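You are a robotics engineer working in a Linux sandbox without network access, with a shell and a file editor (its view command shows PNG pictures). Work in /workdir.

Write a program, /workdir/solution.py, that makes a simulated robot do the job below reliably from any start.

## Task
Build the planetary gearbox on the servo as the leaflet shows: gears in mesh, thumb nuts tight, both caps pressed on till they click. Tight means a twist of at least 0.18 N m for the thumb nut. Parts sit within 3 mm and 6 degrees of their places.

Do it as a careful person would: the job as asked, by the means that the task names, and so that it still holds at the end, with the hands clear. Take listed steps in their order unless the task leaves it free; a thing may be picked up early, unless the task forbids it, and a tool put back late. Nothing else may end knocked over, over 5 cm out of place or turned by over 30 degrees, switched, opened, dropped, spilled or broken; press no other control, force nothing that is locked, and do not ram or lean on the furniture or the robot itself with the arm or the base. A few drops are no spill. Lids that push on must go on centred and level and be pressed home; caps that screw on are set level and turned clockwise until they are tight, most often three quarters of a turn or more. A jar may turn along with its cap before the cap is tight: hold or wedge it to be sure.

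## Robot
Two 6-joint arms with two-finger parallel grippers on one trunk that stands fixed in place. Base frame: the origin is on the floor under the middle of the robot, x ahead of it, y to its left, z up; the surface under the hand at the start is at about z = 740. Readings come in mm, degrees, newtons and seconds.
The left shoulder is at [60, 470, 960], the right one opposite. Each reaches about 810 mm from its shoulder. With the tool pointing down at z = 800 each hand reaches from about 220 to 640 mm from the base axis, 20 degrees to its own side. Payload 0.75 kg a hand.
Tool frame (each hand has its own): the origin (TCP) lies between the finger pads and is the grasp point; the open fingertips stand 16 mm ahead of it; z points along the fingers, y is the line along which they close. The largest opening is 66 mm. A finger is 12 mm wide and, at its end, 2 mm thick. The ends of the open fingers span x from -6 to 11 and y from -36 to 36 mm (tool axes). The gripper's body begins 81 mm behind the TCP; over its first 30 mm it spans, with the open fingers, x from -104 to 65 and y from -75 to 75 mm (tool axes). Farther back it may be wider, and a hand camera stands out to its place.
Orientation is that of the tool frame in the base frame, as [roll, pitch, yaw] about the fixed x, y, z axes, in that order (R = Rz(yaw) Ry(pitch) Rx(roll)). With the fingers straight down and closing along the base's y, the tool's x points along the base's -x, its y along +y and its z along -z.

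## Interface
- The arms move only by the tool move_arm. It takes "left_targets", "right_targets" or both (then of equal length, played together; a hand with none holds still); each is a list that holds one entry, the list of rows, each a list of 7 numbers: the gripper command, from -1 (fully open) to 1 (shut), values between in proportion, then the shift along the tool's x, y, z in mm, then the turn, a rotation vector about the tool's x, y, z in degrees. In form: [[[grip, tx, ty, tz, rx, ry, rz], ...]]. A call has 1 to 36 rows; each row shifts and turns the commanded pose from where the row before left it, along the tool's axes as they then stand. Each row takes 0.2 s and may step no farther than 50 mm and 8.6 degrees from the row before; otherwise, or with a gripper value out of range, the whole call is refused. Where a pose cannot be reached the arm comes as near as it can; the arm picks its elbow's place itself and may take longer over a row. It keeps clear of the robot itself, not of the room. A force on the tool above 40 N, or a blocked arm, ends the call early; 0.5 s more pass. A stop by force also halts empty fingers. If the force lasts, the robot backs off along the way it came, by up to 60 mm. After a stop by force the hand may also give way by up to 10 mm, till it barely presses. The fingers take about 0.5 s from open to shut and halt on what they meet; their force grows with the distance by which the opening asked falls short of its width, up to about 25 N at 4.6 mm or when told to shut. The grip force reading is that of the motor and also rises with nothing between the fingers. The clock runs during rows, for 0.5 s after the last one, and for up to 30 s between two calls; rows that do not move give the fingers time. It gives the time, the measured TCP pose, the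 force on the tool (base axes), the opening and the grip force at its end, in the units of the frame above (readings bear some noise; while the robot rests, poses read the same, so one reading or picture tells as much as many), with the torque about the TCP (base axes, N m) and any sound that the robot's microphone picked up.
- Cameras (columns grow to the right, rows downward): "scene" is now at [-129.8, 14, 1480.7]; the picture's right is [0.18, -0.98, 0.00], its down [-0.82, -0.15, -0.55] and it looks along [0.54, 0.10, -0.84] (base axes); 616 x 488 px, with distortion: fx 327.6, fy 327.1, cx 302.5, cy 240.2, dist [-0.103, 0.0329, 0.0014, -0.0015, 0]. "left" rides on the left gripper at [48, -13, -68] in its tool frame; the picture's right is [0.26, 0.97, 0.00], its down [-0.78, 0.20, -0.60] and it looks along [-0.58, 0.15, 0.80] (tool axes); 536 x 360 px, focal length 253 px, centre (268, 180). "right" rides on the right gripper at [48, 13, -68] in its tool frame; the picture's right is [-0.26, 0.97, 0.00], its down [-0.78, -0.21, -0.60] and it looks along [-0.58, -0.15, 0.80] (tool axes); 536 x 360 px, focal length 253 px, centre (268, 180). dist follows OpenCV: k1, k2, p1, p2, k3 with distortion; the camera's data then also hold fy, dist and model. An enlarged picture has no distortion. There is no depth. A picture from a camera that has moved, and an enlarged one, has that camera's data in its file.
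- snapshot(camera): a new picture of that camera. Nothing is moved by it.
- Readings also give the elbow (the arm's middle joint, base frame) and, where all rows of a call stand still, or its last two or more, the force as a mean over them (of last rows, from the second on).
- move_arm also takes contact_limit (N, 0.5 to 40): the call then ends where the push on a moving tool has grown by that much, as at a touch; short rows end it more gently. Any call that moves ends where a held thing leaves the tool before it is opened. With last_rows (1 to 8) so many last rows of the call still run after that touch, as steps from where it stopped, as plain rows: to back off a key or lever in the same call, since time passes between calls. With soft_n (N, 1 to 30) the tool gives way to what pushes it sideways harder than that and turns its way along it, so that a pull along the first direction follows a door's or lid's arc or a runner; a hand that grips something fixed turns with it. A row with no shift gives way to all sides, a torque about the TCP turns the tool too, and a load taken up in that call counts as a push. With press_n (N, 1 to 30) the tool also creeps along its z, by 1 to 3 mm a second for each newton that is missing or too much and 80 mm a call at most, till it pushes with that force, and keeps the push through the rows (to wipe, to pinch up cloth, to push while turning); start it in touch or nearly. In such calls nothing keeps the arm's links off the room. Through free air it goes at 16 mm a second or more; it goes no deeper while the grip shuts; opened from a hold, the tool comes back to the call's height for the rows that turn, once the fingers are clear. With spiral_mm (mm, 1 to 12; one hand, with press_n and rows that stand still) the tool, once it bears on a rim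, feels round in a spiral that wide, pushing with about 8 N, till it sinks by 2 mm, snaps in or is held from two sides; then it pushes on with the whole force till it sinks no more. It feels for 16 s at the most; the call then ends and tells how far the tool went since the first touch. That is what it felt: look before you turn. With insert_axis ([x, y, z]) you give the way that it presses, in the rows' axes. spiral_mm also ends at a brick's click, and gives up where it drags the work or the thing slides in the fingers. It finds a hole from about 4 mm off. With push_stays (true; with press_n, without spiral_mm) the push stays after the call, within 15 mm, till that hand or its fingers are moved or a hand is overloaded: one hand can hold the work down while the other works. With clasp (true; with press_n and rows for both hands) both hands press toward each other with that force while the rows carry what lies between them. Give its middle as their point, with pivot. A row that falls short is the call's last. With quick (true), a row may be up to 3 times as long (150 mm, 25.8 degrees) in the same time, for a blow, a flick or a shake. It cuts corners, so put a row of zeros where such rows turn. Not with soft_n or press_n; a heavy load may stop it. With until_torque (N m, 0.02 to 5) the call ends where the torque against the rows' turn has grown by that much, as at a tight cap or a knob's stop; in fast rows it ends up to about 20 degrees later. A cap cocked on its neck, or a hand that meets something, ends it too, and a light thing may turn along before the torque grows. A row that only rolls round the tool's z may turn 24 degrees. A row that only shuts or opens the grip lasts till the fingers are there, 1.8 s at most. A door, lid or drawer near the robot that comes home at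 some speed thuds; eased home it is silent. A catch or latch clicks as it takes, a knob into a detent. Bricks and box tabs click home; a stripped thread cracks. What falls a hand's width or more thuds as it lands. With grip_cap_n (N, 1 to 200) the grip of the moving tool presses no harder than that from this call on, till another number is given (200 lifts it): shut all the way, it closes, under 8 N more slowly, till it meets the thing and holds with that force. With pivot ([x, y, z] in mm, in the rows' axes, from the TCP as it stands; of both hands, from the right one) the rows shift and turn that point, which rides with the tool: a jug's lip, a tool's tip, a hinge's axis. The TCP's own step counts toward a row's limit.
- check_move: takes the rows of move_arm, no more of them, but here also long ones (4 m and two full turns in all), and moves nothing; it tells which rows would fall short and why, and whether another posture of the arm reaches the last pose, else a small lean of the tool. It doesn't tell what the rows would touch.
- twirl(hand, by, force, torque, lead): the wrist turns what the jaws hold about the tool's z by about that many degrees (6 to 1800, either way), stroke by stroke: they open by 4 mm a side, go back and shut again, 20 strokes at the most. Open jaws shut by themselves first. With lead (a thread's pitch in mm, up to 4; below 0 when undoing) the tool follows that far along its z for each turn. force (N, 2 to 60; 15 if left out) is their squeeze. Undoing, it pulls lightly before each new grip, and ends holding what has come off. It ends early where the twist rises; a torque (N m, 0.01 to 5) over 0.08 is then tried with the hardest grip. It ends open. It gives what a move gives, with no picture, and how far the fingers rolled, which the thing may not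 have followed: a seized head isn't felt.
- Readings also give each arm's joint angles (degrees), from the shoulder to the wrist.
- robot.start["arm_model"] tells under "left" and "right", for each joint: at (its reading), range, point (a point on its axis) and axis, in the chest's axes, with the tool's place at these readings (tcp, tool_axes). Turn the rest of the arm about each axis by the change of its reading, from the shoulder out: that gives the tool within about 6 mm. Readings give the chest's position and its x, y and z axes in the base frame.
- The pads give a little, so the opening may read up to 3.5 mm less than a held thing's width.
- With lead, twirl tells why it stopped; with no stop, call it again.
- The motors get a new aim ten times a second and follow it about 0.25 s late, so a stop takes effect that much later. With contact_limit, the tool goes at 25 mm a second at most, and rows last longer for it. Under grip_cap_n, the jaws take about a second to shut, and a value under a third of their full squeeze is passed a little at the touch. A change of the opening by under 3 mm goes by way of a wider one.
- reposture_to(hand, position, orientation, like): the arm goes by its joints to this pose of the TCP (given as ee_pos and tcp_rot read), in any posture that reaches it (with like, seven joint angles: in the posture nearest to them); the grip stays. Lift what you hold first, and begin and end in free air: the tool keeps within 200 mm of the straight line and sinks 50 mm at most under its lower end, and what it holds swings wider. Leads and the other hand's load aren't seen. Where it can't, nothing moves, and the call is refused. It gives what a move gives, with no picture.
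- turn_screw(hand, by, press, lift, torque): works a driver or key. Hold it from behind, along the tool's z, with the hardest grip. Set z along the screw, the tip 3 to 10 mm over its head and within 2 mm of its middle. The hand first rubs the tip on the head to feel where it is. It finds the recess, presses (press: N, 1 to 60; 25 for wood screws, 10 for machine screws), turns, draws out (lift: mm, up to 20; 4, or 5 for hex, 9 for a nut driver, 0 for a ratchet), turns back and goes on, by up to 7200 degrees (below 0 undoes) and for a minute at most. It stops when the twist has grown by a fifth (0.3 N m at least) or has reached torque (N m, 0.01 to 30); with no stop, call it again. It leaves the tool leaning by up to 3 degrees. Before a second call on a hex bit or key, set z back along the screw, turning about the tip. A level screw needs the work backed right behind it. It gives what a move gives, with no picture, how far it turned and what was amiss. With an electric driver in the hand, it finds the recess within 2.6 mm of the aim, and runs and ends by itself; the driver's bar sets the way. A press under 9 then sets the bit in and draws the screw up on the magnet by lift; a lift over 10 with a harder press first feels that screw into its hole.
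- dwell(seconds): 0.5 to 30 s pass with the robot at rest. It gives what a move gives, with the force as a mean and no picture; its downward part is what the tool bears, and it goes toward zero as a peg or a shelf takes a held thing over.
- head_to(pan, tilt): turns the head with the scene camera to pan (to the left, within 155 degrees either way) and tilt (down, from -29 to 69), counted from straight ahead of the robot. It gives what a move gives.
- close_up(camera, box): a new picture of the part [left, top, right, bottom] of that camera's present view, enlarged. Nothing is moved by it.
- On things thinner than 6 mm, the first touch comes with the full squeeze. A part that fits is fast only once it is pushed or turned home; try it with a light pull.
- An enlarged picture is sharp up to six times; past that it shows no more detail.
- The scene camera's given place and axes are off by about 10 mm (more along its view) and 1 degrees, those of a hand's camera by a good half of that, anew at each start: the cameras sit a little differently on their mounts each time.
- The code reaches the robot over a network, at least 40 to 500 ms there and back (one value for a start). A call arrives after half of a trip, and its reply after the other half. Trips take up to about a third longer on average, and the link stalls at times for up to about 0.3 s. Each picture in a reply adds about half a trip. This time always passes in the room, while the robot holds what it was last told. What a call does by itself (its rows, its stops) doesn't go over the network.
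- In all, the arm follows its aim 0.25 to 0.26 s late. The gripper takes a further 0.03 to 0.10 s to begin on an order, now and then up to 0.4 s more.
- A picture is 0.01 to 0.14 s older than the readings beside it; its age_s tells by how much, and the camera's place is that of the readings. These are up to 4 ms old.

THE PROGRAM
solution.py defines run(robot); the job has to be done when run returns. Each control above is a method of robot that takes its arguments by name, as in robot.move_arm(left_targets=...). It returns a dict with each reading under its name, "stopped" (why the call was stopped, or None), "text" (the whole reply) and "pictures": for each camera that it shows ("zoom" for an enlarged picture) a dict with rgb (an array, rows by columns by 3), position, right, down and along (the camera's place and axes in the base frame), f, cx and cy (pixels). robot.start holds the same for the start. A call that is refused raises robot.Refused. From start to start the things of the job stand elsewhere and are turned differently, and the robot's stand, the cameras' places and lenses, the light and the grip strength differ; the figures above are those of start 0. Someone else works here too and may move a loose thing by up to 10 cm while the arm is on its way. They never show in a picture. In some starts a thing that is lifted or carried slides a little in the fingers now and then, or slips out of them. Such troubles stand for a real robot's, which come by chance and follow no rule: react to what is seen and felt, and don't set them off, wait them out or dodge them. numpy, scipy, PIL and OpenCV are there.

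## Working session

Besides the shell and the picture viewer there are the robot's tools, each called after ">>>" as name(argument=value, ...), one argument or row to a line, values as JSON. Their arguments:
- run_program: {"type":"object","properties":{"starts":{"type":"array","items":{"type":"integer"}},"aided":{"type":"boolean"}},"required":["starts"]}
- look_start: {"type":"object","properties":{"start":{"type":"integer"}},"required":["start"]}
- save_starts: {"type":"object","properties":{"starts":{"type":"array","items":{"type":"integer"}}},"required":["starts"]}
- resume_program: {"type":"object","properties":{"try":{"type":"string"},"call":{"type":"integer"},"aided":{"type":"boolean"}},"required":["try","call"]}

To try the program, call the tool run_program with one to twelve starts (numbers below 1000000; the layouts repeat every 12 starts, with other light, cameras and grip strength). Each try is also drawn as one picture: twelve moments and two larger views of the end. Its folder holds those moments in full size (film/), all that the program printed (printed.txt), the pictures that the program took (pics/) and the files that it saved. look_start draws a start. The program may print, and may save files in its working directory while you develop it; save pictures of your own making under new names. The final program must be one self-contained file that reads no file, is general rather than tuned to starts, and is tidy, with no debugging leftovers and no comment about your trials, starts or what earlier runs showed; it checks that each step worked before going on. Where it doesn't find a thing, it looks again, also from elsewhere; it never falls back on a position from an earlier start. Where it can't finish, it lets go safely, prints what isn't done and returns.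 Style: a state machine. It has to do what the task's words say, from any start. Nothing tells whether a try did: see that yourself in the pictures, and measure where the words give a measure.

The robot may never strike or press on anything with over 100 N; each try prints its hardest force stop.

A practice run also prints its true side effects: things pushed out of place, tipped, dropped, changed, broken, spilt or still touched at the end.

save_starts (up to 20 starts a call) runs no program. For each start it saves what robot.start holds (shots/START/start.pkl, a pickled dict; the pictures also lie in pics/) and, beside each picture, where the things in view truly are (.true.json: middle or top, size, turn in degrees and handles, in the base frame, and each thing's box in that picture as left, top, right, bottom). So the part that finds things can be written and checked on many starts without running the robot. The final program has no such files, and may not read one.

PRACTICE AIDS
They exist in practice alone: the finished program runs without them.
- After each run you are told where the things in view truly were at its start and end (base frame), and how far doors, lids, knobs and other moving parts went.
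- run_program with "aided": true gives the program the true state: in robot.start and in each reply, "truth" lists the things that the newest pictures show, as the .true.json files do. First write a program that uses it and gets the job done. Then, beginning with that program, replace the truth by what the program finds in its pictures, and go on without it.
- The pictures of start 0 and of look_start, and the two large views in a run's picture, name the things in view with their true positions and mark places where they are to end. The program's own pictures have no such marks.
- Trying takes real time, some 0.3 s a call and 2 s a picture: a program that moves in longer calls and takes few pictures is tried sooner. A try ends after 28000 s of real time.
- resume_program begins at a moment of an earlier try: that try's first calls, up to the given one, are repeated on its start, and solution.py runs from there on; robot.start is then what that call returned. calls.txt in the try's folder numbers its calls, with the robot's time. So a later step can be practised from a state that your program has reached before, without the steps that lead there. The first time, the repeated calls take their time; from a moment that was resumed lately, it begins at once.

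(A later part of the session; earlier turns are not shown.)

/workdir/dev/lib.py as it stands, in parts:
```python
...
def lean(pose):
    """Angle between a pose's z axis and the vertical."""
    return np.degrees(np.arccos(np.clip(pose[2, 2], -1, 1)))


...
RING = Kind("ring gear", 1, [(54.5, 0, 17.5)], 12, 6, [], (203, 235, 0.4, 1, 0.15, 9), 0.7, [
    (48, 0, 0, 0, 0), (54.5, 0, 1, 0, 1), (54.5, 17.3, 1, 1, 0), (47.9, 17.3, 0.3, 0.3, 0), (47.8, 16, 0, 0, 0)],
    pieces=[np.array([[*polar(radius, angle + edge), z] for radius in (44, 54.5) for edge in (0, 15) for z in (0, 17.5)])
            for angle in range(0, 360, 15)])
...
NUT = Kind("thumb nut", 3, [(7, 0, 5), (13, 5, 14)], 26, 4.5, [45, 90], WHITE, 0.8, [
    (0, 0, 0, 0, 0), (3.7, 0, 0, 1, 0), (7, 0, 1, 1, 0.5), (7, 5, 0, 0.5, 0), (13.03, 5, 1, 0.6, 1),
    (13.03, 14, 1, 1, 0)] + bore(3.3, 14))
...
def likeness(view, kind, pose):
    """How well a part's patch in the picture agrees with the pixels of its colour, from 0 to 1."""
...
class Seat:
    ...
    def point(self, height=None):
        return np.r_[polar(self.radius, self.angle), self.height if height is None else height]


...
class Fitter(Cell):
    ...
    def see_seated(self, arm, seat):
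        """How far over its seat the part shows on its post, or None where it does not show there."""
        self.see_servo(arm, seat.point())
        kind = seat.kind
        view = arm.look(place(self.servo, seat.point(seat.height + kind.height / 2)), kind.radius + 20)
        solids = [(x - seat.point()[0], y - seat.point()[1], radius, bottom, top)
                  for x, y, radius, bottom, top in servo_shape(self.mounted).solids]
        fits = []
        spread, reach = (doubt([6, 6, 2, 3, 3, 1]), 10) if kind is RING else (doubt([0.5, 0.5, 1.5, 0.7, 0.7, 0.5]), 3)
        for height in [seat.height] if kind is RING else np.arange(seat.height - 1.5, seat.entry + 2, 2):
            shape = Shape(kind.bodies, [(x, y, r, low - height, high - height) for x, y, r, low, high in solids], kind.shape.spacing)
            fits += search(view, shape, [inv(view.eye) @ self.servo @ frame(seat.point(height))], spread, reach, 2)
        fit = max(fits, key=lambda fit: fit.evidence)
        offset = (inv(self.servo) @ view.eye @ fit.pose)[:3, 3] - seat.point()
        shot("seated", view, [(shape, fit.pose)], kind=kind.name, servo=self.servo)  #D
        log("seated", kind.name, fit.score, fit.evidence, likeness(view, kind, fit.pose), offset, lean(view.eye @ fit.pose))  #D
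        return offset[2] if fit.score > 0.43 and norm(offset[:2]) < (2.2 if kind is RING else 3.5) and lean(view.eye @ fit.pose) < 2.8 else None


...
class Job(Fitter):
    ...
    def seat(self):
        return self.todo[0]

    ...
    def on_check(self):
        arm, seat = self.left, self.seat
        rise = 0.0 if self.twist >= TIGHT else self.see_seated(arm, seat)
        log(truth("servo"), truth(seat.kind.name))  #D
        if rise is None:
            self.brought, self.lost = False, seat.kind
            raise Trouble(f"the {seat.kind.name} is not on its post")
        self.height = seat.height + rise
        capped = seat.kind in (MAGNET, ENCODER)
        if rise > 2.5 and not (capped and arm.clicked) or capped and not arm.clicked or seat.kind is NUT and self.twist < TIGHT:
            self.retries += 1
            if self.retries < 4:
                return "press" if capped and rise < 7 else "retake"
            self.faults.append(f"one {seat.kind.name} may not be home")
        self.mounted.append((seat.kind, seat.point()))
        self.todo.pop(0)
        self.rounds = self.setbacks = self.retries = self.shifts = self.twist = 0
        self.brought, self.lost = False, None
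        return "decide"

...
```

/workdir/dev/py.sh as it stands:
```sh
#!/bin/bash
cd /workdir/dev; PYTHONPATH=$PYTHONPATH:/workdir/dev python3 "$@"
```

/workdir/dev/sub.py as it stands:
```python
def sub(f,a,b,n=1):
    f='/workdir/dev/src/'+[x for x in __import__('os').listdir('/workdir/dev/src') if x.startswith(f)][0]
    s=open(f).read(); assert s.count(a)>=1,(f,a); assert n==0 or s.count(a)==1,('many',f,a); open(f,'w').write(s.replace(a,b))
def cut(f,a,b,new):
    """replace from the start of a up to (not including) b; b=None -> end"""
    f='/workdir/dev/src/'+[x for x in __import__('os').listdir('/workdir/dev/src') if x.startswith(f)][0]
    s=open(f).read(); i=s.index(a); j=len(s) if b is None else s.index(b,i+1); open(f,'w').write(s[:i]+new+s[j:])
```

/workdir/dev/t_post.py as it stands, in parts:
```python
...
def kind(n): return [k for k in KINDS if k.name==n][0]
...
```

```bash
cd /workdir/dev; cat > /tmp/e.py <<'EOF'
from sub import *
sub('85','''        return offset[2] if fit.score > 0.43 and norm(offset[:2]) < (2.2 if kind is RING else 3.5) and lean(view.eye @ fit.pose) < 2.8 else None''',
'''        shows = fit.score > 0.43 and likeness(view, kind, fit.pose) > 0.15
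        in_line = norm(offset[:2]) < (2.2 if kind is RING else 3.5) and lean(view.eye @ fit.pose) < 2.8
        return offset[2] if shows and in_line else None''')
sub('90','''        self.mounted.append((seat.kind, seat.point()))
        self.todo.pop(0)
''','''        proof = f"it bore {self.twist:.2f} N m" if seat.kind is NUT else f"{rise:+.1f} mm from its seat"
        print(f"{seat.kind.name} on: {proof}" + ", clicked" * (capped and arm.clicked))
        self.mounted.append((seat.kind, seat.point()))
        self.todo.pop(0)
''')
EOF
./py.sh /tmp/e.py; python3 build.py lib; grep -h " seated " /workdir/runs/028_start*/log.txt | head -5; cat exp/drop.py; cat build.py
```

```text
lib 2304 lines
 111  192.2 seated ring gear 0.87 83.38 0.97 [ 0.52 -0.05 -0.36] 0.26
 133  228.9 seated flanged bush 0.58 79.99 1.00 [ 0.25  0.35 -1.98] 0.40
 155  266.9 seated flanged bush 0.60 87.17 1.00 [-0.04 -0.08 -0.49] 0.66
 202  348.5 seated flanged bush 0.66 106.49 1.00 [-0.09  0.56  1.96] 0.47
 226  408.8 seated planet gear 0.59 113.45 0.83 [ 0.68 -0.16  0.62] 0.71
# test harness: opens the jaws on some carries to exercise the recovery
_start = int(_os.getcwd().split('start')[-1]); _rng = np.random.default_rng(_start * 7 + int(_os.getcwd().split('/')[-1][:3])); _dropped = set()
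_D['max'] = 1500
P_DROP = 0.33
_travel = Cell.travel
def _drop_travel(self, arm, goal, space=None):
    key = len(self.todo)
    if arm.held and key not in _dropped and _rng.random() < P_DROP and norm(goal[:3, 3] - PARKS[arm.side]) > 1:
        _dropped.add(key)
        self.park(self.right if arm is self.left else self.left); arm.synchronise()
        stops = way(arm, arm.tool, goal, self.space(), self.outline(arm))
        if stops:
            path = arm.line(stops[0], stops[1], 5, 2)
            k = int(len(path) * (_rng.random() if _rng.random() < .6 else 1 - .25 * _rng.random()))
            arm.move(stops[0], path[min(k, len(path) - 1)], step=30)
            name = arm.held.kind.name; where = (arm.tool @ arm.held.pose)[:3, 3]
            arm.jaws(min(arm.width + 14, 66))
            log('INJECT', name, where, 'servo dist', norm(where[:2] - self.servo[:2, 3]), 'lean', lean(arm.tool @ arm.held.pose))
            raise Trouble('test drop')
    return _travel(self, arm, goal, space)
Cell.travel = _drop_travel
_give_up = Job.on_give_up
def _skip(self):
    log('SKIP', self.seat.kind.name, self.faults, truth(self.seat.kind.name))
    for arm in self.arms:
        self.withdraw(arm)
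        if arm.held: arm.jaws(66); arm.held = None
    seat = self.todo.pop(0); seat.kind.count -= 1
    self.parts = [p for p in self.parts if not p.aboard]
    self.rounds = self.setbacks = self.retries = self.shifts = 0; self.brought = False; self.lost = self.cramped = self.goal = None
    return 'decide'
Job.on_give_up = _skip
_recover = Job.on_recover
def _short(self):
    return 'give_up' if self.setbacks > 4 or self.rounds > 14 else _recover(self)
Job.on_recover = _short
_screw = Job.on_screw
def _quick(self):
    if len(self.todo) == 4: return _screw(self)
    self.left.relax(); self.let_go(self.left, NUT.waist); self.mounted.append((NUT, self.seat.point(self.height))); self.todo.pop(0)
    self.rounds = self.setbacks = self.retries = self.shifts = 0; self.brought = False
    return 'decide'
Job.on_screw = _quick
_work = Fitter.work_down
def _shallow(self, arm, seat, yaw):
    if seat.kind in (MAGNET, ENCODER) and _start % 2:
        return self.lower(arm, seat, yaw, seat.height + 3)
    return _work(self, arm, seat, yaw)
Fitter.work_down = _shallow
import sys,glob,re
mode=sys.argv[1] if len(sys.argv)>1 else 'debug'
out=[]
for f in sorted(glob.glob('/workdir/dev/src/*.py')):
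    out.append(open(f).read().strip('\n'))
s='\n\n\n'.join(out)+'\n'
if mode=='final':
    s=''.join(l for l in s.splitlines(True) if not l.rstrip().endswith('#D'))
else:
    s+='\n\n'+open('/workdir/dev/debug.py').read()
    if mode=='exp': s+='\n\n'+open(f'/workdir/dev/exp/{sys.argv[2]}.py').read()
    s+='\nrun=wrap_run(run)\n' if mode!='lib' else ''
compile(s,'solution.py','exec')
open('/workdir/dev/lib.py' if mode=='lib' else '/workdir/solution.py','w').write(s)
print(mode,len(s.splitlines()),'lines')
```

```bash
cd /workdir/dev; cat src/00_head.py src/10_geom.py src/20_vision.py src/30_parts.py | grep -v '#D$'
```

```text
"""Builds the planetary gearbox on the servo, in the leaflet's order.

Units are mm, degrees and newtons; poses are 4 x 4 matrices in the base frame unless named otherwise.
"""
import itertools
import re

import cv2
import numpy as np
from numpy.linalg import inv, norm
from scipy.optimize import least_squares
from scipy.spatial.distance import cdist
from scipy.spatial.transform import Rotation

cv2.setNumThreads(1)

EDGE_SLOPE = 0.04     # step of log brightness per pixel that counts as half an edge
EDGE_NOISE = 3.0      # pixels of doubt per edge point, allowing for errors that neighbours share


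class Trouble(Exception):
    """A step did not go as planned."""


class Rethink(Trouble):
    """A closer look has changed what is known of a part."""
# ---------------------------------------------------------------- geometry

def rot(axis, degrees):
    return Rotation.from_euler(axis, degrees, degrees=True).as_matrix()


def rotvec(matrix):
    return np.degrees(Rotation.from_matrix(matrix).as_rotvec())


def frame(position=(0, 0, 0), axes=np.eye(3)):
    pose = np.eye(4)
    pose[:3, :3], pose[:3, 3] = axes, position
    return pose


def nudge(step):
    """Pose of a small motion: shift in mm, then rotation vector in degrees."""
    return frame(step[:3], cv2.Rodrigues(np.radians(np.asarray(step[3:6], float)))[0])


def gap(a, b):
    """The small motion that leads from pose a to pose b, in a's axes."""
    step = inv(a) @ b
    return np.r_[step[:3, 3], rotvec(step[:3, :3])]


def carry_over(pose):
    """The matrix that restates a small motion of a frame in the axes in which `pose` gives that frame."""
    axes = pose[:3, :3]
    return np.block([[axes, np.radians(np.cross(pose[:3, 3], axes.T).T)], [np.zeros((3, 3)), axes]])


def doubt(deviations, pose=np.eye(4)):
    """Covariance of a small motion, from its standard deviations in the frame that `pose` gives."""
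    root = carry_over(pose) * np.asarray(deviations, float)
    return root @ root.T


def place(pose, points):
    return np.asarray(points, float) @ pose[:3, :3].T + pose[:3, 3]


def polar(radius, degrees):
    return radius * np.array([np.cos(np.radians(degrees)), np.sin(np.radians(degrees))])


def bearing(vector):
    return np.degrees(np.arctan2(vector[1], vector[0]))


def wrap(degrees, period=360.0):
    return (degrees + period / 2) % period - period / 2


def raised(pose, height):
    return frame((0, 0, height)) @ pose


def lean(pose):
    """Angle between a pose's z axis and the vertical."""
    return np.degrees(np.arccos(np.clip(pose[2, 2], -1, 1)))


def levelled(pose):
    return frame(pose[:3, 3], rot("z", bearing(pose[:3, 0])))


def about_y(radians):
    cos, sin = np.cos(radians), np.sin(radians)
    return np.array([[cos, 0, sin], [0, 1, 0], [-sin, 0, cos]])


def about_z(radians):
    cos, sin = np.cos(radians), np.sin(radians)
    return np.array([[cos, -sin, 0], [sin, cos, 0], [0, 0, 1]])
# ---------------------------------------------------------------- fitting models to pictures

class Shape:
    """Upright bodies of revolution, given as (x, y, profile).

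    A profile runs upward round the outside. Its rows hold radius, height and the weights of three
    kinds of edge: the rim as an outline, the rim as a crease, and the flank that starts there.
    """

    def __init__(self, bodies, blockers=(), spacing=0.8):
        self.bodies = [(np.array([x, y, 0.0]), np.array(profile, float)) for x, y, profile in bodies]
        self.solids = [(x, y, min(a[0], b[0]), a[1], b[1]) for x, y, profile in bodies
                       for a, b in zip(profile, profile[1:]) if b[1] > a[1] + 0.5 and min(a[0], b[0]) > 0.5]
        self.solids += list(blockers)
        self.spacing = spacing

    def edges(self, eye):
        """Points, tangents and weights of the edges that an eye at this place sees."""
        found = []
        for centre, profile in self.bodies:
            found += self._lathe(centre, profile, eye - centre)
        points, tangents, weights = (np.concatenate(part) for part in zip(*found))
        keep = weights > 0
        keep[keep] = ~hidden(points[keep], eye, self.solids)
        return points[keep], tangents[keep], weights[keep]

    def _lathe(self, centre, profile, eye):
        runs = np.diff(profile[:, :2], axis=0)
        normals = runs[:, ::-1] * [1, -1] / norm(runs, axis=1)[:, None]
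        for k, (r, z, outline, crease, flank) in enumerate(profile[:-1]):
            if k and (outline or crease):
                count = int(np.clip(2 * np.pi * r / self.spacing, 24, 240))
                angle = np.arange(count) * 2 * np.pi / count
                cos, sin = np.cos(angle), np.sin(angle)
                out, up = eye[0] * cos + eye[1] * sin - r, eye[2] - z
                before, after = (n[0] * out + n[1] * up > 0 for n in normals[k - 1:k + 1])
                convex = runs[k - 1, 0] * runs[k, 1] > runs[k - 1, 1] * runs[k, 0]
                yield (centre + np.c_[r * cos, r * sin, np.full(count, z)], np.c_[-sin, cos, 0 * sin],
                       np.where(before & after, crease, outline * convex * (before ^ after)))
            if flank:
                grazing = (r - normals[k, 1] * (eye[2] - z) / normals[k, 0]) / np.hypot(*eye[:2])
                length = norm(runs[k])
                share = np.linspace(0, 1, int(length / self.spacing) + 4)[1:-1, None]
                for side in (-1, 1) if abs(grazing) < 1 else ():
                    angle = np.arctan2(eye[1], eye[0]) + side * np.arccos(grazing)
                    spread = np.array([[np.cos(angle), np.sin(angle), 0], [0, 0, 1]])
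                    yield (centre + (profile[k, :2] + share * runs[k]) @ spread,
                           np.tile(runs[k] @ spread / length, (len(share), 1)), np.full(len(share), flank))


def hidden(points, eye, solids, skin=0.25):
    """Which points lie behind one of the upright cylinders (x, y, radius, bottom, top)."""
    if not len(solids):
        return np.zeros(len(points), bool)
    x, y, radius, bottom, top = np.array(solids, float).T[:, :, None]
    ray = eye - points
    dx, dy = points[:, 0] - x, points[:, 1] - y
    a = ray[:, 0] ** 2 + ray[:, 1] ** 2
    b = dx * ray[:, 0] + dy * ray[:, 1]
    root = b * b - a * (dx * dx + dy * dy - (radius - skin) ** 2)
    half = np.sqrt(np.maximum(root, 0))
    low, high = (bottom + skin - points[:, 2]) / ray[:, 2], (top - skin - points[:, 2]) / ray[:, 2]
    enter = np.maximum(np.maximum((-b - half) / a, np.minimum(low, high)), 0)
    leave = np.minimum((-b + half) / a, np.maximum(low, high))
    return ((root > 0) & (leave > enter)).any(axis=0)


def disc(radius):
    return cv2.getStructuringElement(cv2.MORPH_ELLIPSE, (2 * int(radius) + 1,) * 2)


def drum(*rims):
    """Points round level circles, each given as (radius, height)."""
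    return np.array([[*polar(radius, angle), height] for radius, height in rims for angle in range(0, 360, 15)])


class View:
    """A picture without distortion, the camera's pose (`eye`) and the colour that grey has in it."""

    def __init__(self, picture, eye, grey):
        self.rgb, self.eye, self.grey = picture["rgb"], eye, grey
        self.f = picture["f"]
        self.centre = np.array([picture["cx"], picture["cy"]])
        self.size = np.array(self.rgb.shape[1::-1])
        self.tone = np.log(cv2.GaussianBlur(self.rgb.astype(np.float32), (0, 0), 0.8) + 18)
        self.free = np.ones(self.rgb.shape[:2], np.uint8)
        self._slopes, self._hsv, self._masks = None, None, {}

    def project(self, points):
        return points[:, :2] / points[:, 2:] * self.f + self.centre

    def pixels(self, points):
        """Where points of the base frame show."""
        return self.project(place(inv(self.eye), points))

    def meet(self, pixel, height):
        """The point at a given height that a pixel shows."""
        ray = self.eye[:3, :3] @ np.r_[(pixel - self.centre) / self.f, 1]
        return self.eye[:3, 3] + ray * (height - self.eye[2, 3]) / min(ray[2], -0.05)

    def coloured(self, colour):
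        """The mask of pixels within one of some sets of ranges of hue, saturation and brightness."""
        if self._hsv is None:
            smooth = cv2.GaussianBlur(self.rgb.astype(np.float32), (0, 0), 0.7)
            self._hsv = cv2.cvtColor(smooth / self.grey.astype(np.float32), cv2.COLOR_RGB2HSV)
            self._hsv[self._hsv[:, :, 0] > 320, 0] -= 360
        if colour not in self._masks:
            self._masks[colour] = np.bitwise_or.reduce([cv2.inRange(self._hsv, *ranges.T) for ranges in np.reshape(colour, (-1, 3, 2))]) // 255
        return self._masks[colour]

    def patch(self, points):
        """The mask of the convex patch that these points (camera axes) cover."""
        ahead, behind = points[points[:, 2] >= 10], points[points[:, 2] < 10, None]
        if not len(ahead):
            return np.zeros_like(self.free)
        cuts = ahead + (behind - ahead) * (ahead[:, 2:] - 10) / (ahead[:, 2:] - behind[:, :, 2:])
        hull = cv2.convexHull(self.project(np.vstack([ahead, *cuts])).astype(np.int32))
        return cv2.fillConvexPoly(np.zeros_like(self.free), hull, 1)

    def blank(self, points, margin=3):
        """Leaves out the patch that these points cover."""
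        self.free[cv2.dilate(self.patch(points), disc(margin)) > 0] = 0
        self._slopes = None

    def usable(self, pixels):
        inside = ((pixels > 2) & (pixels < self.size - 3)).all(axis=1)
        u, v = np.clip(pixels, 0, self.size - 1).astype(int).T
        return inside & (self.free[v, u] > 0)

    def trace(self, shape, pose):
        """The shape's edges at a pose: model points, pixels, normals in the picture, weights."""
        points, tangents, weights = shape.edges(inv(pose)[:3, 3])
        pixels = self.project(place(pose, points))
        along = self.project(place(pose, points + 0.01 * tangents)) - pixels
        normals = along[:, ::-1] * [1, -1] / norm(along, axis=1)[:, None]
        return points, pixels, normals, weights

    def steps(self, pixels, normals, reach):
        """Places and strengths (0 to 1) of the colour steps along each normal."""
        offsets = np.arange(-reach - 1.5, reach + 1.6, 0.5)
        line = pixels[:, None] + offsets[:, None] * normals[:, None]
        across = 1.5 * normals[:, None, ::-1] * [1, -1]
        tone = sum(cv2.remap(self.tone, (line + k * across).astype(np.float32), None, cv2.INTER_LINEAR,
                             borderMode=cv2.BORDER_REPLICATE) for k in (-1, 0, 1)) / 3
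        slope = norm(tone[:, 4:] - tone[:, :-4], axis=2) / 2
        left, mid, right = slope[:, :-2], slope[:, 1:-1], slope[:, 2:]
        peak = (mid >= left) & (mid > right)
        where = offsets[3:-3] + 0.25 * (left - right) / np.where(peak, left - 2 * mid + right, -1)
        return where, peak * mid ** 2 / (mid ** 2 + EDGE_SLOPE ** 2)

    def slopes(self):
        """Edge strength at half size for eight directions of the normal."""
        if self._slopes is None:
            small = cv2.resize(self.tone, None, fx=0.5, fy=0.5, interpolation=cv2.INTER_AREA)
            gx, gy = (cv2.Sobel(small, cv2.CV_32F, *order, scale=1 / 16) for order in ((1, 0), (0, 1)))
            xx, xy, yy = ((a * b).sum(axis=2) for a, b in ((gx, gx), (gx, gy), (gy, gy)))
            power = xx + yy
            strength = power / (power + EDGE_SLOPE ** 2) * self.free[::2, ::2]
            maps = []
            for angle in np.arange(8) * np.pi / 8:
                c, s = np.cos(angle), np.sin(angle)
                share = (c * c * xx + 2 * c * s * xy + s * s * yy) / (power + 1e-9)
                maps.append(cv2.GaussianBlur((strength * share ** 4).astype(np.float32), (0, 0), 1.0))
            self._slopes = np.array(maps)
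        return self._slopes

    def focus(self, colour, margin):
        """Lets searches start only from edges within so many pixels of a colour."""
        self._slopes = self.slopes() * cv2.dilate(self.coloured(colour), disc(margin))[::2, ::2]

    def slide(self, pixels, normals, weights, reach):
        """Edge score of an outline for every shift of up to `reach` pixels, in steps of two."""
        half = int(reach / 2) + 1
        maps = self.slopes()
        bins = np.round(np.arctan2(normals[:, 1], normals[:, 0]) * 8 / np.pi).astype(int) % 8
        corners = np.round((pixels - 0.5) / 2).astype(int) - half
        score = np.zeros((2 * half + 1, 2 * half + 1), np.float32)
        for (u, v), direction, weight in zip(corners.tolist(), bins.tolist(), weights.tolist()):
            if min(u, v) > -2 * half:
                window = maps[direction, max(v, 0):v + 2 * half + 1, max(u, 0):u + 2 * half + 1]
                score[max(-v, 0):, max(-u, 0):][:window.shape[0], :window.shape[1]] += weight * window
        return score / weights.sum(), half


def camera_pose(picture):
    u, _, v = np.linalg.svd(np.array([picture["right"], picture["down"], picture["along"]]).T)
    return frame(picture["position"], u @ v)


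class Camera:
    """One of the robot's cameras."""

    def __init__(self, robot, name, picture):
        self.robot, self.name = robot, name
        self.focal, self.centre = picture["f"], np.array([picture["cx"], picture["cy"]])
        self.size = np.array(picture["rgb"].shape[1::-1])
        self.grey = np.full(3, 180.0)

    def look(self, eye, point=None, radius=0.0):
        """The whole picture, or a close-up that holds a ball round a point."""
        middle, half = self.size / 2, self.size / 2
        if point is not None:
            x, y, z = place(inv(eye), point)
            half = half * np.clip(2 * radius * self.focal / max(z, 1) / self.size[1], 1 / 6, 1)
            middle = np.clip(np.array([x, y]) / max(z, 1) * self.focal + self.centre, half, self.size - half)
        box = [*map(float, middle - half), *map(float, middle + half)]
        return View(self.robot.close_up(camera=self.name, box=box)["pictures"]["zoom"], eye, self.grey)


def pixel_jacobian(view, pose, points):
    """How the pixels of model points move with a small motion of the model: (points, 2, 6)."""
    seen = place(pose, points)
    lens = np.zeros((len(points), 2, 3))
    lens[:, 0, 0] = lens[:, 1, 1] = 1
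    lens[:, :, 2] = -seen[:, :2] / seen[:, 2:]
    shift = lens * (view.f / seen[:, 2])[:, None, None] @ pose[:3, :3]
    return np.concatenate([shift, np.radians(np.cross(points[:, None], shift))], axis=2)


class Fit:
    """A model's pose in the camera's axes and how surely it is known (`info`).

    `share` of the model's edges are in view, `score` of those are found, and `evidence` sums up for and against.
    """

    def __init__(self, pose, score, share, evidence, info):
        self.pose, self.score, self.share, self.evidence, self.info = pose, score, share, evidence, info


def refine(sights, pose, prior, spread, widths=(4, 3, 2, 1.5, 1, 1)):
    """Draws a model onto the edges near it, in pairs (view, shape). `spread` is the prior pose's covariance."""
    stiffness = inv(spread)
    fit = Fit(pose, 0.0, 0.0, 0.0, np.zeros((6, 6)))
    for width in widths:
        rows, offsets, strengths, weights, total = [], [], [], [], 0
        for view, shape in sights:
            points, pixels, normals, weight = view.trace(shape, pose)
            keep = view.usable(pixels)
            total += weight.sum()
            if keep.any():
                where, strength = view.steps(pixels[keep], normals[keep], int(2.5 * width + 1))
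                rows.append(np.einsum("ni,nij->nj", normals[keep], pixel_jacobian(view, pose, points[keep])))
                offsets.append(where), strengths.append(strength), weights.append(weight[keep])
        if not rows:
            return fit
        rows, offsets, strengths, weights = map(np.concatenate, (rows, offsets, strengths, weights))
        step, pull = np.zeros(6), stiffness @ gap(pose, prior)
        for _ in range(4):
            miss = offsets - (rows @ step)[:, None]
            odds = strengths * np.exp(-0.5 * (miss / width) ** 2)
            trust = weights / (odds.sum(axis=1) + 0.15) / (EDGE_NOISE * width) ** 2
            info = (rows.T * (trust * odds.sum(axis=1))) @ rows
            step = np.linalg.solve(info + stiffness, rows.T @ (trust * (odds * offsets).sum(axis=1)) + pull)
        pose = pose @ nudge(step)
        found = weights @ odds.max(axis=1)
        fit = Fit(pose, found / weights.sum(), weights.sum() / total, found - 0.3 * weights.sum(), info)
    return fit


def search(view, shape, poses, spread, reach, keep=3):
    """Finds a model up to `reach` mm across the view from one of the poses. Best fit first."""
    stiffness = inv(spread)
    leads = []
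    for pose in poses:
        points, pixels, normals, weights = view.trace(shape, pose)
        pick = slice(None, None, max(1, len(points) // 250))
        score, half = view.slide(pixels[pick], normals[pick], weights[pick], reach * view.f / pose[2, 3])
        peaks = np.argwhere(score == cv2.dilate(score, np.ones((5, 5))))
        for v, u in peaks[np.argsort(-score[tuple(peaks.T)])[:keep]]:
            leads.append((score[v, u], pose, 2.0 * (np.array([u, v]) - half), points[pick]))
    fits = []
    for _, prior, shift, points in sorted(leads, key=lambda lead: -lead[0])[:keep]:
        pose, goal = prior, view.project(place(prior, points)) + shift
        for _ in range(2):
            rows = pixel_jacobian(view, pose, points).reshape(-1, 6) / np.sqrt(len(points))
            miss = (goal - view.project(place(pose, points))).ravel() / np.sqrt(len(points))
            pose = pose @ nudge(np.linalg.solve(rows.T @ rows + stiffness, rows.T @ miss + stiffness @ gap(pose, prior)))
        fits.append(refine([(view, shape)], pose, prior, spread))
    return sorted(fits, key=lambda fit: -fit.evidence)
# ---------------------------------------------------------------- the kit

PLATE_TOP, CARRIER_TOP, PIN_TOP, SHAFT_TOP, STUD_TOP = 44.0, 48.0, 72.0, 90.0, 86.0
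SERVO_RADIUS, PIN_CIRCLE, STUD_CIRCLE = 74.0, 30.0, 64.0


def bore(radius, height):
    return [(radius + 0.85, height, 0.6, 0.6, 0), (radius, height - 0.85, 1, 0.6, 0), (radius, 0, 0, 0, 0)]


def post(radius, foot, top):
    return [(radius + 5, foot, 0, 0, 0), (radius, foot, 0, 0.5, 1), (radius, top - 1.3, 1, 0, 0),
            (radius - 1.3, top, 1, 0, 0), (0, top, 0, 0, 0)]


def gear(height, hole):
    return [(0, 0, 0, 0, 0), (hole + 0.4, 0, 0, 1, 0), (11.7, 0, 0, 0, 0), (12.5, 0.75, 0.4, 0, 0), (12.5, 11.45, 0, 0.4, 0),
            (11.7, 12.25, 0.5, 0.5, 0), (9.97, 12.25, 0, 0.6, 1), (9.97, height - 0.75, 1, 0.6, 0),
            (9.25, height, 1, 0.6, 0)] + bore(hole, height)


def cap(radius, height, edge, dot, hole):
    return [(0, 0, 0, 0, 0), (hole, 0, 0, 1, 0), (radius - edge, 0, 1, 0, 0), (radius, edge, 1, 0, 1), (radius, height - edge, 1, 0.6, 0),
            (radius - edge, height, 1, 0, 0), (dot, height, 0, 1, 0), (0, height, 0, 0, 0)]


class Kind:
    """One kind of part.

    `drums` (radius, bottom, top) make up its bulk. `waist` is the width that is gripped, with the fingertips
    `hold` above its foot. `lying` are the tilts at which it rests on its side. `colour` holds one or more sets of
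    ranges of hue, saturation and brightness, within which the share `vivid` of it lies. `pieces` are the convex
    pieces of it that hide what lies behind, where those are not its drums.
    """

    def __init__(self, name, count, drums, waist, hold, lying, colour, vivid, profile, extras=(), pieces=None):
        self.name, self.count, self.drums, self.waist, self.hold = name, count, drums, waist, hold
        self.lying, self.colour, self.vivid = lying, colour, vivid
        self.radius, _, self.height = np.max(drums, axis=0)
        self.steady = 0.65 * bearing((0.45 * self.height, drums[0][0]))    # let go at this lean, it drops on its foot
        bulk = [drum((radius, bottom), (radius, top)) for radius, bottom, top in drums]
        self.hull, self.pieces = np.vstack(bulk), pieces or bulk
        self.bodies = [(0, 0, profile)] + list(extras)
        self.shape = Shape(self.bodies, spacing=0.5 if self.radius < 30 else 1.2)


TABLE_COLOUR = (162, 202, 0.14, 0.6, 0.3, 9)
BLACK = (-40, 320, 0, 0.22, 0, 0.55, -40, 320, 0, 0.36, 0, 0.26, -40, 320, 0, 0.5, 0, 0.17, -40, 320, 0, 0.8, 0, 0.1)
DARK, GREY = (-40, 320, 0, 0.6, 0, 0.4), (-40, 320, 0, 0.35, 0, 9)
WHITE = (-40, 320, 0, 0.07, 0.5, 9, -40, 20, 0, 0.15, 0.5, 9, 80, 320, 0, 0.15, 0.5, 9)

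RING = Kind("ring gear", 1, [(54.5, 0, 17.5)], 12, 6, [], (203, 235, 0.4, 1, 0.15, 9), 0.7, [
    (48, 0, 0, 0, 0), (54.5, 0, 1, 0, 1), (54.5, 17.3, 1, 1, 0), (47.9, 17.3, 0.3, 0.3, 0), (47.8, 16, 0, 0, 0)],
    pieces=[np.array([[*polar(radius, angle + edge), z] for radius in (44, 54.5) for edge in (0, 15) for z in (0, 17.5)])
            for angle in range(0, 360, 15)])
BUSH = Kind("flanged bush", 3, [(9, 0, 1.5), (6, 0, 22)], 12, 10, [98], (27, 100, 0.5, 1, 0.12, 1.1), 0.6, [
    (0, 0, 0, 0, 0), (4.6, 0, 0, 1, 0), (8.95, 0, 0.6, 0, 0), (8.95, 1.5, 1, 0.6, 0), (5.93, 1.5, 0, 0.6, 1),
    (5.93, 22, 1, 0.6, 0), (4.2, 22, 1, 0.3, 0), (4.2, 0, 0, 0, 0)])
PLANET = Kind("planet gear", 3, [(17, 2, 11), (10, 0, 22)], 20, 14.5, [90, 122], (12, 33, 0.56, 1, 0.2, 9), 0.8,
              gear(22, 6.2))
SUN = Kind("sun gear", 1, [(17, 2, 11), (10, 0, 31)], 20, 20, [90, 109], (42, 68, 0.55, 1, 0.4, 9), 0.8,
           gear(31, 4.2))
MAGNET = Kind("magnet cap", 1, [(9, 0, 13.8)], 18, 3.5, [90], (-20, 11, 0.3, 1, 0.25, 9), 0.75,
              cap(8.93, 13.8, 0.5, 4, 4.2))
SLEEVE = Kind("spacer sleeve", 3, [(7.5, 0, 30)], 15, 19, [90], BLACK, 0.85, [
    (0, 0, 0, 0, 0), (4.15, 0, 0, 0.6, 0), (7.5, 0, 1, 1, 1), (7.5, 30, 1, 1, 0), (4.15, 30, 0.6, 0.6, 0),
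    (3.3, 29.1, 0, 0, 0)])
COVER = Kind("cover", 1, [(74, 0, 4.5), (18, 4.5, 21.4)], 36, 8, [], DARK, 0.7, [
    (0, 4.4, 0, 0, 0), (73.8, 4.4, 0, 0, 0), (73.8, 4.5, 1, 1, 0), (72.1, 4.5, 0, 0.7, 0), (17.9, 4.5, 0, 1, 1),
    (17.9, 21.3, 1, 1, 0), (11.1, 21.3, 1, 0.5, 0), (11.1, 0, 0, 0, 0)],
    extras=[(*polar(STUD_CIRCLE, angle), [(9, 4.5, 0, 0, 0), (6.7, 4.5, 0, 1, 0), (4, 4.5, 0, 1, 0), (0, 4.5, 0, 0, 0)])
            for angle in (60, 180, 300)],
    pieces=[drum((18, 4.5), (18, 21.4))])
NUT = Kind("thumb nut", 3, [(7, 0, 5), (13, 5, 14)], 26, 4.5, [45, 90], WHITE, 0.8, [
    (0, 0, 0, 0, 0), (3.7, 0, 0, 1, 0), (7, 0, 1, 1, 0.5), (7, 5, 0, 0.5, 0), (13.03, 5, 1, 0.6, 1),
    (13.03, 14, 1, 1, 0)] + bore(3.3, 14))
ENCODER = Kind("encoder cap", 1, [(22, 0, 17)], 44, 5, [90], (105, 160, 0.3, 1, 0.15, 9), 0.75,
               cap(21.9, 17, 1, 9.1, 18.2))
KINDS = [RING, BUSH, PLANET, SUN, MAGNET, SLEEVE, COVER, NUT, ENCODER]


def servo_shape(mounted=()):
    """The servo with the parts (kind, position) that sit on it."""
    kinds = [kind for kind, _ in mounted]
    bodies = [(0, 0, [(0, 38.1, 0, 0, 0), (74, 38.1, 1, 0, 0), (73.65, PLATE_TOP, 1, 1, 0), (0, PLATE_TOP, 0, 0, 0)]),
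              (0, 0, post(3.95, 49.3, SHAFT_TOP))]
    if RING not in kinds:
        bodies.append((0, 0, [(60, PLATE_TOP, 0, 0, 0), (47.1, PLATE_TOP, 0, 0.5, 0), (47.1, 46, 1, 1, 0),
                              (45.1, CARRIER_TOP, 1, 0, 0), (0, CARRIER_TOP, 0, 0, 0)]))
    bodies += [(*polar(PIN_CIRCLE, angle), post(3.95, CARRIER_TOP, PIN_TOP)) for angle in (0, 120, 240)]
    bodies += [(*polar(STUD_CIRCLE, angle), post(2.95, PLATE_TOP, STUD_TOP)) for angle in (60, 180, 300)]
    bodies += [(x + dx, y + dy, np.array(profile) + [0, z, 0, 0, 0]) for kind, (x, y, z) in mounted for dx, dy, profile in kind.bodies]
    shape = Shape(bodies, spacing=1.0)
    if RING in kinds:
        shape.solids = [solid for solid in shape.solids if solid[2] != RING.radius]
        shape.solids += [(*polar(49, angle), 5.5, PLATE_TOP, 61) for angle in range(0, 360, 8)]
    return shape


class Fingers:
    """The outline of both fingers in the tool's frame, at a given opening."""

    def __init__(self, width):
        self.half = max(width, 0) / 2

    def corners(self, side, back):
        """The four corners of a finger's cross-section, so far back from its tip."""
        inner = self.half + 0.1 * back
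        outer = self.half + 2 + 0.43 * back
        far, near = -1.85 - 0.355 * back, 7.93 + 0.195 * back
        return np.array([[x, side * y, 16 - back] for x in (far, near) for y in (inner, outer)])

    def edges(self, eye):
        share = np.linspace(0.06, 0.94, 30)[:, None]
        lines = []
        for side in (-1, 1):
            tip = self.corners(side, 0)
            lines += [(tip[0], tip[2]), (tip[0], self.corners(side, 45)[0]), (tip[3], self.corners(side, 22)[3])]
        points = np.concatenate([a + share * (b - a) for a, b in lines])
        tangents = np.repeat([(b - a) / norm(b - a) for a, b in lines], len(share), axis=0)
        return points, tangents, np.ones(len(points))

    def patches(self):
        """Convex pieces that cover the fingers as the hand's camera sees them."""
        for side in (-1, 1):
            yield np.vstack([self.corners(side, 0), self.corners(side, 62)])
            yield np.array([[x, side * y, z] for x, z in ((16, -16), (-10, -16), (24, -34), (24, -46), (-20, -46))
                            for y in (self.half + 7, self.half + 45)])
```

```bash
cd /workdir/dev; cat src/40_arm.py src/50_calib.py | grep -v '#D$'
```

```text
# ---------------------------------------------------------------- the arms

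TOOL_LENGTH, FOREARM, UPPER_ARM, WRIST_REACH = 199.72, 300.0, np.array([59.5, 0.0, 300.0]), 599.0
FINGERS_DOWN = np.diag([-1.0, 1.0, -1.0])
OPEN_WIDTH, FINGERTIP = 66.0, np.array([0.0, 0.0, 16.0])
JOINT_LOW = np.array([-170, -95, 26, -120, 14, -168.0])
JOINT_HIGH = np.array([170, 69, 165, 120, 122, 168.0])
FRICTION = np.array([0.14, 0, 0.38, 0.18, 0.25, 0.25])    # degrees by which a moving joint trails its command
GIVE = np.array([0, 0.18, 0.28, 0, 0, 0])                 # degrees by which a joint yields to 1 N m
SHOULDER_DROOP, SHOULDER_FRICTION, ELBOW_DROOP = -0.00245, 0.00175, -0.38    # the first two per mm of the wrist's reach


class Arm:
    """One arm: its kinematics with calibrated errors, its camera, and moves that allow for friction."""

    def __init__(self, robot, side):
        self.robot, self.side = robot, side
        self.sign = -1 if side == "left" else 1
        self.shoulder = np.add(robot.start["chest position"], robot.start["arm_model"][side]["point"][1])
        self.offsets = np.zeros(6)
        self.heading = np.zeros(6)
        self.grip = -1.0
        self.held = None
        self.clicked = self.out_of_step = False
        self._read(robot.start)
        self.command = self.forward(self.joints)
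        picture = robot.start["pictures"][side]
        self.camera = Camera(robot, side, picture)
        self.mount = self.stated_mount = inv(self.command) @ camera_pose(picture)

    # kinematics

    def forward(self, joints):
        a, b, c, d, e, f = np.radians(joints)
        axes = about_z(self.sign * a) @ about_y(b)
        elbow = self.shoulder + axes @ UPPER_ARM
        axes = axes @ about_y(c)
        wrist = elbow + FOREARM * axes[:, 2]
        axes = axes @ about_z(self.sign * d) @ about_y(e) @ about_z(self.sign * f)
        return frame(wrist + TOOL_LENGTH * axes[:, 2], axes)

    def inverse(self, pose):
        """Joint angles for a pose; the arm is stretched out where the pose is too far away."""
        wrist = pose[:3, 3] - TOOL_LENGTH * pose[:3, 2] - self.shoulder
        upper, crook = norm(UPPER_ARM), np.arctan2(UPPER_ARM[0], UPPER_ARM[2])
        bend = np.arccos(np.clip((wrist @ wrist - upper ** 2 - FOREARM ** 2) / (2 * upper * FOREARM), -1, 1))
        swing = np.arctan2(wrist[1], wrist[0])
        lift = (np.arctan2(np.hypot(*wrist[:2]), wrist[2]) - crook
                - np.arctan2(FOREARM * np.sin(bend), upper + FOREARM * np.cos(bend)))
        hand = (about_z(swing) @ about_y(lift + bend + crook)).T @ pose[:3, :3]
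        return np.degrees([self.sign * swing, lift, bend + crook, self.sign * np.arctan2(hand[1, 2], hand[0, 2]),
                           np.arccos(np.clip(hand[2, 2], -1, 1)), self.sign * np.arctan2(hand[2, 1], -hand[2, 0])])

    def solve(self, pose):
        """The joint readings at which the tool truly has this pose."""
        return self.inverse(pose) - self.offsets

    def reaches(self, pose, spare=0.0):
        """Whether the joints stay within their ranges; `spare` degrees below zero widen these."""
        joints = self.solve(pose)
        return bool((joints >= JOINT_LOW + spare).all() and (joints <= JOINT_HIGH - min(spare, 0) / 2).all())

    def within_reach(self, pose):
        """A pose, drawn in toward the shoulder if the arm would be all but stretched there."""
        wrist = pose[:3, 3] - TOOL_LENGTH * pose[:3, 2] - self.shoulder
        excess = np.hypot(*wrist[:2]) - np.sqrt(max(WRIST_REACH ** 2 - wrist[2] ** 2, 0))
        return frame((*polar(-max(excess, 0), bearing(wrist)), 0)) @ pose

    def distance(self, point):
        return np.hypot(*(point[:2] - self.shoulder[:2]))

    def stance(self, point, tilt=0.0, roll=0.0):
        """A tool pose with the fingers down, tilted outward and rolled; at roll 0 the camera is on the near side."""
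        swing = bearing(np.asarray(point) - self.shoulder)
        return frame(point, rot("z", swing) @ rot("y", -tilt) @ rot("z", roll) @ FINGERS_DOWN)

    def _attitude(self, pose):
        axes = rot("z", -bearing(pose[:3, 3] - self.shoulder)) @ pose[:3, :3] @ FINGERS_DOWN
        return Rotation.from_matrix(axes).as_euler("XYZ", degrees=True)

    def _with_attitude(self, point, attitude):
        return frame(point, rot("z", bearing(point - self.shoulder)) @ rot("XYZ", attitude) @ FINGERS_DOWN)

    @property
    def tool(self):
        return self.forward(self.joints + self.offsets)

    # readings

    def _polish(self, joints, pose):
        """Joint angles that agree with a pose reading, which has finer steps than they have."""
        here = self.forward(joints)
        rows = np.array([gap(here, self.forward(joints + 0.01 * unit)) * 100 for unit in np.eye(6)]).T
        return joints + np.linalg.solve(rows.T @ rows + 0.3 * np.eye(6), rows.T @ gap(here, pose))

    def _read(self, reply):
        side = self.side
        pose = frame(reply[side + "_ee_pos"], rot("xyz", reply[side + "_tcp_rot"]))
        self.joints = self._polish(np.delete(reply[side + "_joint angles"], 2), pose)
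        self.width = reply[side + "_width"]
        self.force = np.array(reply[side + "_wrist_force"])
        self.twist = self.tool[:3, 2] @ reply[side + "_moment"]
        for sound in re.findall("snap|click|pop", "".join(re.findall("heard:.*", reply["text"]))):
            self.clicked = sound != "pop"
        self.reply = reply

    # moves

    def lead(self, joints):
        """How far the command must lie beyond a joint's angle for it to get there, against weight and friction."""
        reach = 306 * np.sin(np.radians(joints[1] + 11.2)) + FOREARM * np.sin(np.radians(joints[1] + joints[2]))
        shoulder = reach * (SHOULDER_DROOP + self.heading[1] * SHOULDER_FRICTION)
        return self.heading * FRICTION + [0, shoulder, ELBOW_DROOP, 0, 0, 0]

    def send(self, commands, stride=48.0, **options):
        """Plays commanded poses as rows of at most `stride` mm. Tells whether all of them ran."""
        rows = []
        for command in commands:
            step = gap(self.command, command)
            count = int(max(norm(step[:3]) / stride, norm(step[3:]) / 8.4)) + 1
            for k in range(count, 0, -1):
                step = gap(self.command, command) / k
                rows.append([float(self.grip), *map(float, step)])
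                self.command = self.command @ nudge(step)
        return self._play(rows, **options)

    def _play(self, rows, **options):
        for first in range(0, len(rows), 36):
            self._read(self.robot.move_arm(**{self.side + "_targets": [rows[first:first + 36]]}, **options))
            if self.reply["stopped"] or "out of reach" in self.reply["text"]:
                self.heading, self.command, self.out_of_step = np.zeros(6), self.forward(self.joints), True
                return False
        return True

    def follow(self, path, still=0, **options):
        """Goes through joint readings, leading each joint by the amount that friction holds it back."""
        last, aim, commands = self.joints, self.inverse(self.command), []
        for joints in path:
            moving = np.abs(joints - last) > 0.04
            self.heading = np.where(moving, np.sign(joints - last), self.heading)
            last = np.where(moving, joints, last)
            aim = np.where(moving, joints + self.lead(joints), aim)
            aim[2] = max(aim[2], 15)
            commands.append(self.forward(aim))
        return self.send(commands + commands[-1:] * still, **options)

    def roll(self, degrees, rate=24.0, **options):
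        """Turns the hand about its own axis by `rate` degrees a row. Tells whether all rows ran."""
        count = int(abs(degrees) / rate) + 1
        self.command = self.command @ nudge([0, 0, 0, 0, 0, degrees])
        return self._play([[float(self.grip), 0, 0, 0, 0, 0, float(degrees / count)]] * count, **options)

    def press(self, newtons):
        """Pushes straight down on what the tool touches, by bending the joints that bear such a force."""
        levers = np.array([self.tool[2, 3] - self.forward(self.joints + self.offsets + 0.01 * unit)[2, 3] for unit in np.eye(6)])
        bend = GIVE * newtons * levers / 1000 / np.radians(0.01)
        self.heading[1:3] = 1
        start = self.inverse(self.command)
        goal = np.where(GIVE > 0, self.joints + self.lead(self.joints) + bend, start)
        return self.send([self.forward(start + (goal - start) * share) for share in (0.25, 0.5, 0.75, 1, 1, 1)])

    def line(self, start, goal, step=40.0, turn=7.0):
        """Tool poses along a straight line."""
        first, last = self._attitude(start), self._attitude(goal)
        run = goal[:3, 3] - start[:3, 3]
        count = int(max(norm(run) / step, norm(last - first) / turn)) + 1
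        return [self._with_attitude(start[:3, 3] + share * run, first + share * (last - first))
                for share in np.arange(1, count + 1) / count]

    def move(self, *goals, step=40.0, ease=4.0):
        """Goes through free air by straight lines, slowly over the last `ease` mm."""
        stops = [self.tool, *goals]
        if not self.reaches(goals[-1], -9):
            raise Trouble(f"the {self.side} arm cannot get there")
        path = [self.solve(pose) for start, goal in zip(stops, goals) for pose in self.line(start, goal, step)]
        before = path[-2] if len(path) > 1 else self.joints
        length = max(norm(gap(self.forward(before), self.forward(path[-1])) * [1, 1, 1, 2, 2, 2]), 1e-6)
        if length > 2 * ease:
            path[-1:-1] = [path[-1] + (before - path[-1]) * ease * k / length for k in (1.0, 0.3)]
        if not self.follow(path, still=1):
            raise Trouble(f"the {self.side} arm was stopped on its way")

    def settle(self, goal, across=0.6, along=1.5, tries=6):
        """Corrects small errors until the fingertips are within the given mm of the goal, sideways and in height."""
        if self.out_of_step:
            self.synchronise()
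        trims = np.zeros(6)
        for attempt in range(tries):
            miss = place(self.tool, FINGERTIP) - place(goal, FINGERTIP)
            twist = norm(gap(self.tool, goal)[3:])
            if max(np.hypot(*miss[:2]) / across, abs(miss[2]) / along, twist / 1.2) < 1 + 0.12 * attempt:
                return
            joints = self._cheapest(goal)
            asked = joints - self.joints
            trims *= (trims * asked > 0) & (np.abs(asked) > 0.04)
            self.follow([joints + trims], still=1, stride=9)
            short = np.clip(joints - self.joints, -0.5, 0.5)
            trims = np.where(short * asked > 0.6 * np.minimum(asked ** 2, 0.25), np.clip(trims + 0.7 * short, -0.5, 0.5), 0)
        if norm(place(self.tool, FINGERTIP) - place(goal, FINGERTIP)) > across + along + 3:
            raise Trouble(f"the {self.side} hand is held off its aim")

    def _cheapest(self, goal):
        """Joint readings that bring the fingertips to the goal while the wrist, which sticks and slips, stays as it is."""
        joints = self.solve(goal)
        keep = np.abs(joints - self.joints) < [0, 0, 0, 0.45, 0.45, 0.6]
        joints = np.where(keep, self.joints, joints)
        tips = [place(self.forward(joints + self.offsets + 0.01 * unit), FINGERTIP) for unit in np.eye(7, 6, -1)[:4]]
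        rows = (np.array(tips[1:]) - tips[0]).T * 100
        joints[:3] += np.linalg.solve(rows.T @ rows + 0.05 * np.eye(3), rows.T @ (place(goal, FINGERTIP) - tips[0]))
        return joints

    def synchronise(self):
        """Makes the commanded pose known again, by naming it outright. For free air only."""
        self.heading, self.out_of_step = np.zeros(6), False
        self.command = command = self.forward(self.joints + self.lead(self.joints))
        self._read(self.robot.reposture_to(
            hand=self.side, position=command[:3, 3].tolist(), like=self.reply[self.side + "_joint angles"],
            orientation=Rotation.from_matrix(command[:3, :3]).as_euler("xyz", degrees=True).tolist()))

    def relax(self):
        """Takes all push out of the joints, leaving the tool where it is."""
        self.heading = np.zeros(6)
        self.send([self.forward(self.joints + self.lead(self.joints))], stride=9)

    def jaws(self, width, **options):
        """Opens the fingers to a width, or shuts them with width 0."""
        self.grip = 1 - 2 * min(width, OPEN_WIDTH) / OPEN_WIDTH
        self.send([self.command] * 2, **options)

    def look(self, point=None, radius=0.0):
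        """A picture from the hand's camera with the fingers left out, enlarged round a ball where one is given."""
        view = self.camera.look(self.tool @ self.mount, point, radius)
        for patch in Fingers(self.width).patches():
            view.blank(place(inv(self.mount), patch), 1.5 * view.f / self.camera.focal)
        return view
# ---------------------------------------------------------------- calibration

MOUNT_DOUBT = [4, 4, 8, 0.5, 0.5, 0.5]
SCENE_DOUBT = [8, 8, 16, 1, 1, 1]
OFFSET_DOUBT = np.array([1, 1.5, 1.5, 3, 2.5, 2.5])


def scaled(pose, factor):
    """A pose in a camera's axes, moved along its line of sight."""
    return frame(pose[:3, 3] * factor, pose[:3, :3])


def fit_fingers(sights, mount):
    """The tool's pose in the camera's axes, from pictures of the open and the half shut fingers."""
    prior, spread = inv(mount), doubt(MOUNT_DOUBT, mount)
    view, shape = sights[0]
    leads = search(view, shape, [scaled(prior, factor) for factor in np.arange(0.76, 1.27, 0.03)], spread, 14, keep=8)
    fits = [refine(sights, lead.pose, prior, spread, (8, 6, 4, 3, 2, 1.5, 1, 1)) for lead in leads]
    return max(fits, key=lambda fit: fit.score)


def fit_servo(view, poses, shape, spread, reach):
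    """The best fit of the servo near poses that are given in the base frame."""
    fits = search(view, shape, [inv(view.eye) @ pose for pose in poses], spread, reach)
    fits = [refine([(view, shape)], fit.pose, fit.pose, spread, (5, 3, 2, 1.5, 1, 1)) for fit in fits[:2]]
    return max(fits, key=lambda fit: fit.score * fit.share)


def plate_colour(view, servo):
    """The colour that the servo's grey plate has in a picture."""
    pixels = view.pixels(place(servo, drum((56, PLATE_TOP), (60, PLATE_TOP), (69, PLATE_TOP))))
    columns, rows = pixels[view.usable(pixels)].round().astype(int).T
    return np.median(view.rgb[rows, columns], axis=0)


def viewpoints(arm, target, count):
    """Tool poses from which the hand's camera sees a point, with joint angles as unlike as can be."""
    toward, found = bearing(target - arm.shoulder), []
    for swing, reach, height, tilt, roll in itertools.product(
            range(-24, 25, 8), range(340, 620, 40), (100, 160), (0, 15, 30), range(-120, 121, 30)):
        point = np.r_[arm.shoulder[:2] + polar(reach, toward + swing), target[2] + height]
        if 260 < point[0] < target[0] + 20:
            pose = arm.stance(point, tilt, roll)
            x, y, z = place(inv(pose @ arm.mount), target)
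            if 150 < z < 380 and abs(x) < 0.3 * z and -0.4 < y / z < -0.1 and arm.reaches(pose, 12):
                found.append(pose)
    joints = np.array([arm.solve(pose) * [3, 2, 1.5, 1, 1.5, 0.8] for pose in found])
    chosen = [int(np.argmin([norm(pose[:3, 3] - target) for pose in found]))]
    while len(chosen) < count:
        chosen.append(int(norm(joints[:, None] - joints[chosen], axis=2).min(axis=1).argmax()))
    return [found[k] for k in sorted(chosen, key=lambda k: joints[k, 5])]


class Calibration:
    """Joint offsets, the cameras' places and the servo's pose that agree best with all sightings of servo and fingers."""

    def __init__(self, arms, eye, servo, fit):
        self.arms, self.stated_eye, self.start = arms, eye, servo
        self.values = np.zeros(36)
        self.doubts = np.r_[100, 100, 100, 0.1, 0.1, 30, SCENE_DOUBT, np.tile(np.r_[OFFSET_DOUBT, MOUNT_DOUBT], 2)]
        self.terms = []
        self._add(fit, doubt([0.5, 0.5, 0.5, 0.1, 0.1, 0.1]), lambda: inv(self.eye) @ self.servo)
        self._adopt(self.values)

    def _add(self, fit, slack, expected):
        root = np.linalg.cholesky(inv(inv(fit.info + 1e-4 * np.eye(6)) + slack)).T
        self.terms.append(lambda: root @ gap(fit.pose, expected()))

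    def add_fingers(self, arm, fit):
        self._add(fit, doubt([0.1, 0.1, 0.1, 0.1, 0.1, 0.1]), lambda: inv(arm.mount))

    def add_servo(self, arm, joints, fit):
        slack = doubt([0.6, 0.6, 0.6, 0.2, 0.2, 0.2], inv(arm.mount @ fit.pose))
        self._add(fit, slack, lambda: inv(arm.forward(joints + arm.offsets) @ arm.mount) @ self.servo)

    def _adopt(self, values):
        self.servo = self.start @ nudge(values[:6])
        self.eye = self.stated_eye @ nudge(values[6:12])
        for arm, own in zip(self.arms, values[12:].reshape(2, 12)):
            arm.offsets, arm.mount = own[:6], arm.stated_mount @ nudge(own[6:])

    def _misses(self, values):
        self._adopt(values)
        misses = [term() for term in self.terms]
        return np.concatenate([miss / (1 + miss @ miss / 25) ** 0.35 for miss in misses] + [values / self.doubts])

    def solve(self):
        """Adopts the best values and tells how far each sighting lies off, in standard deviations."""
        self.values = least_squares(self._misses, self.values, x_scale=np.minimum(self.doubts, 5), max_nfev=25, xtol=1e-4).x
        self._adopt(self.values)
        return np.array([norm(term()) for term in self.terms])
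```

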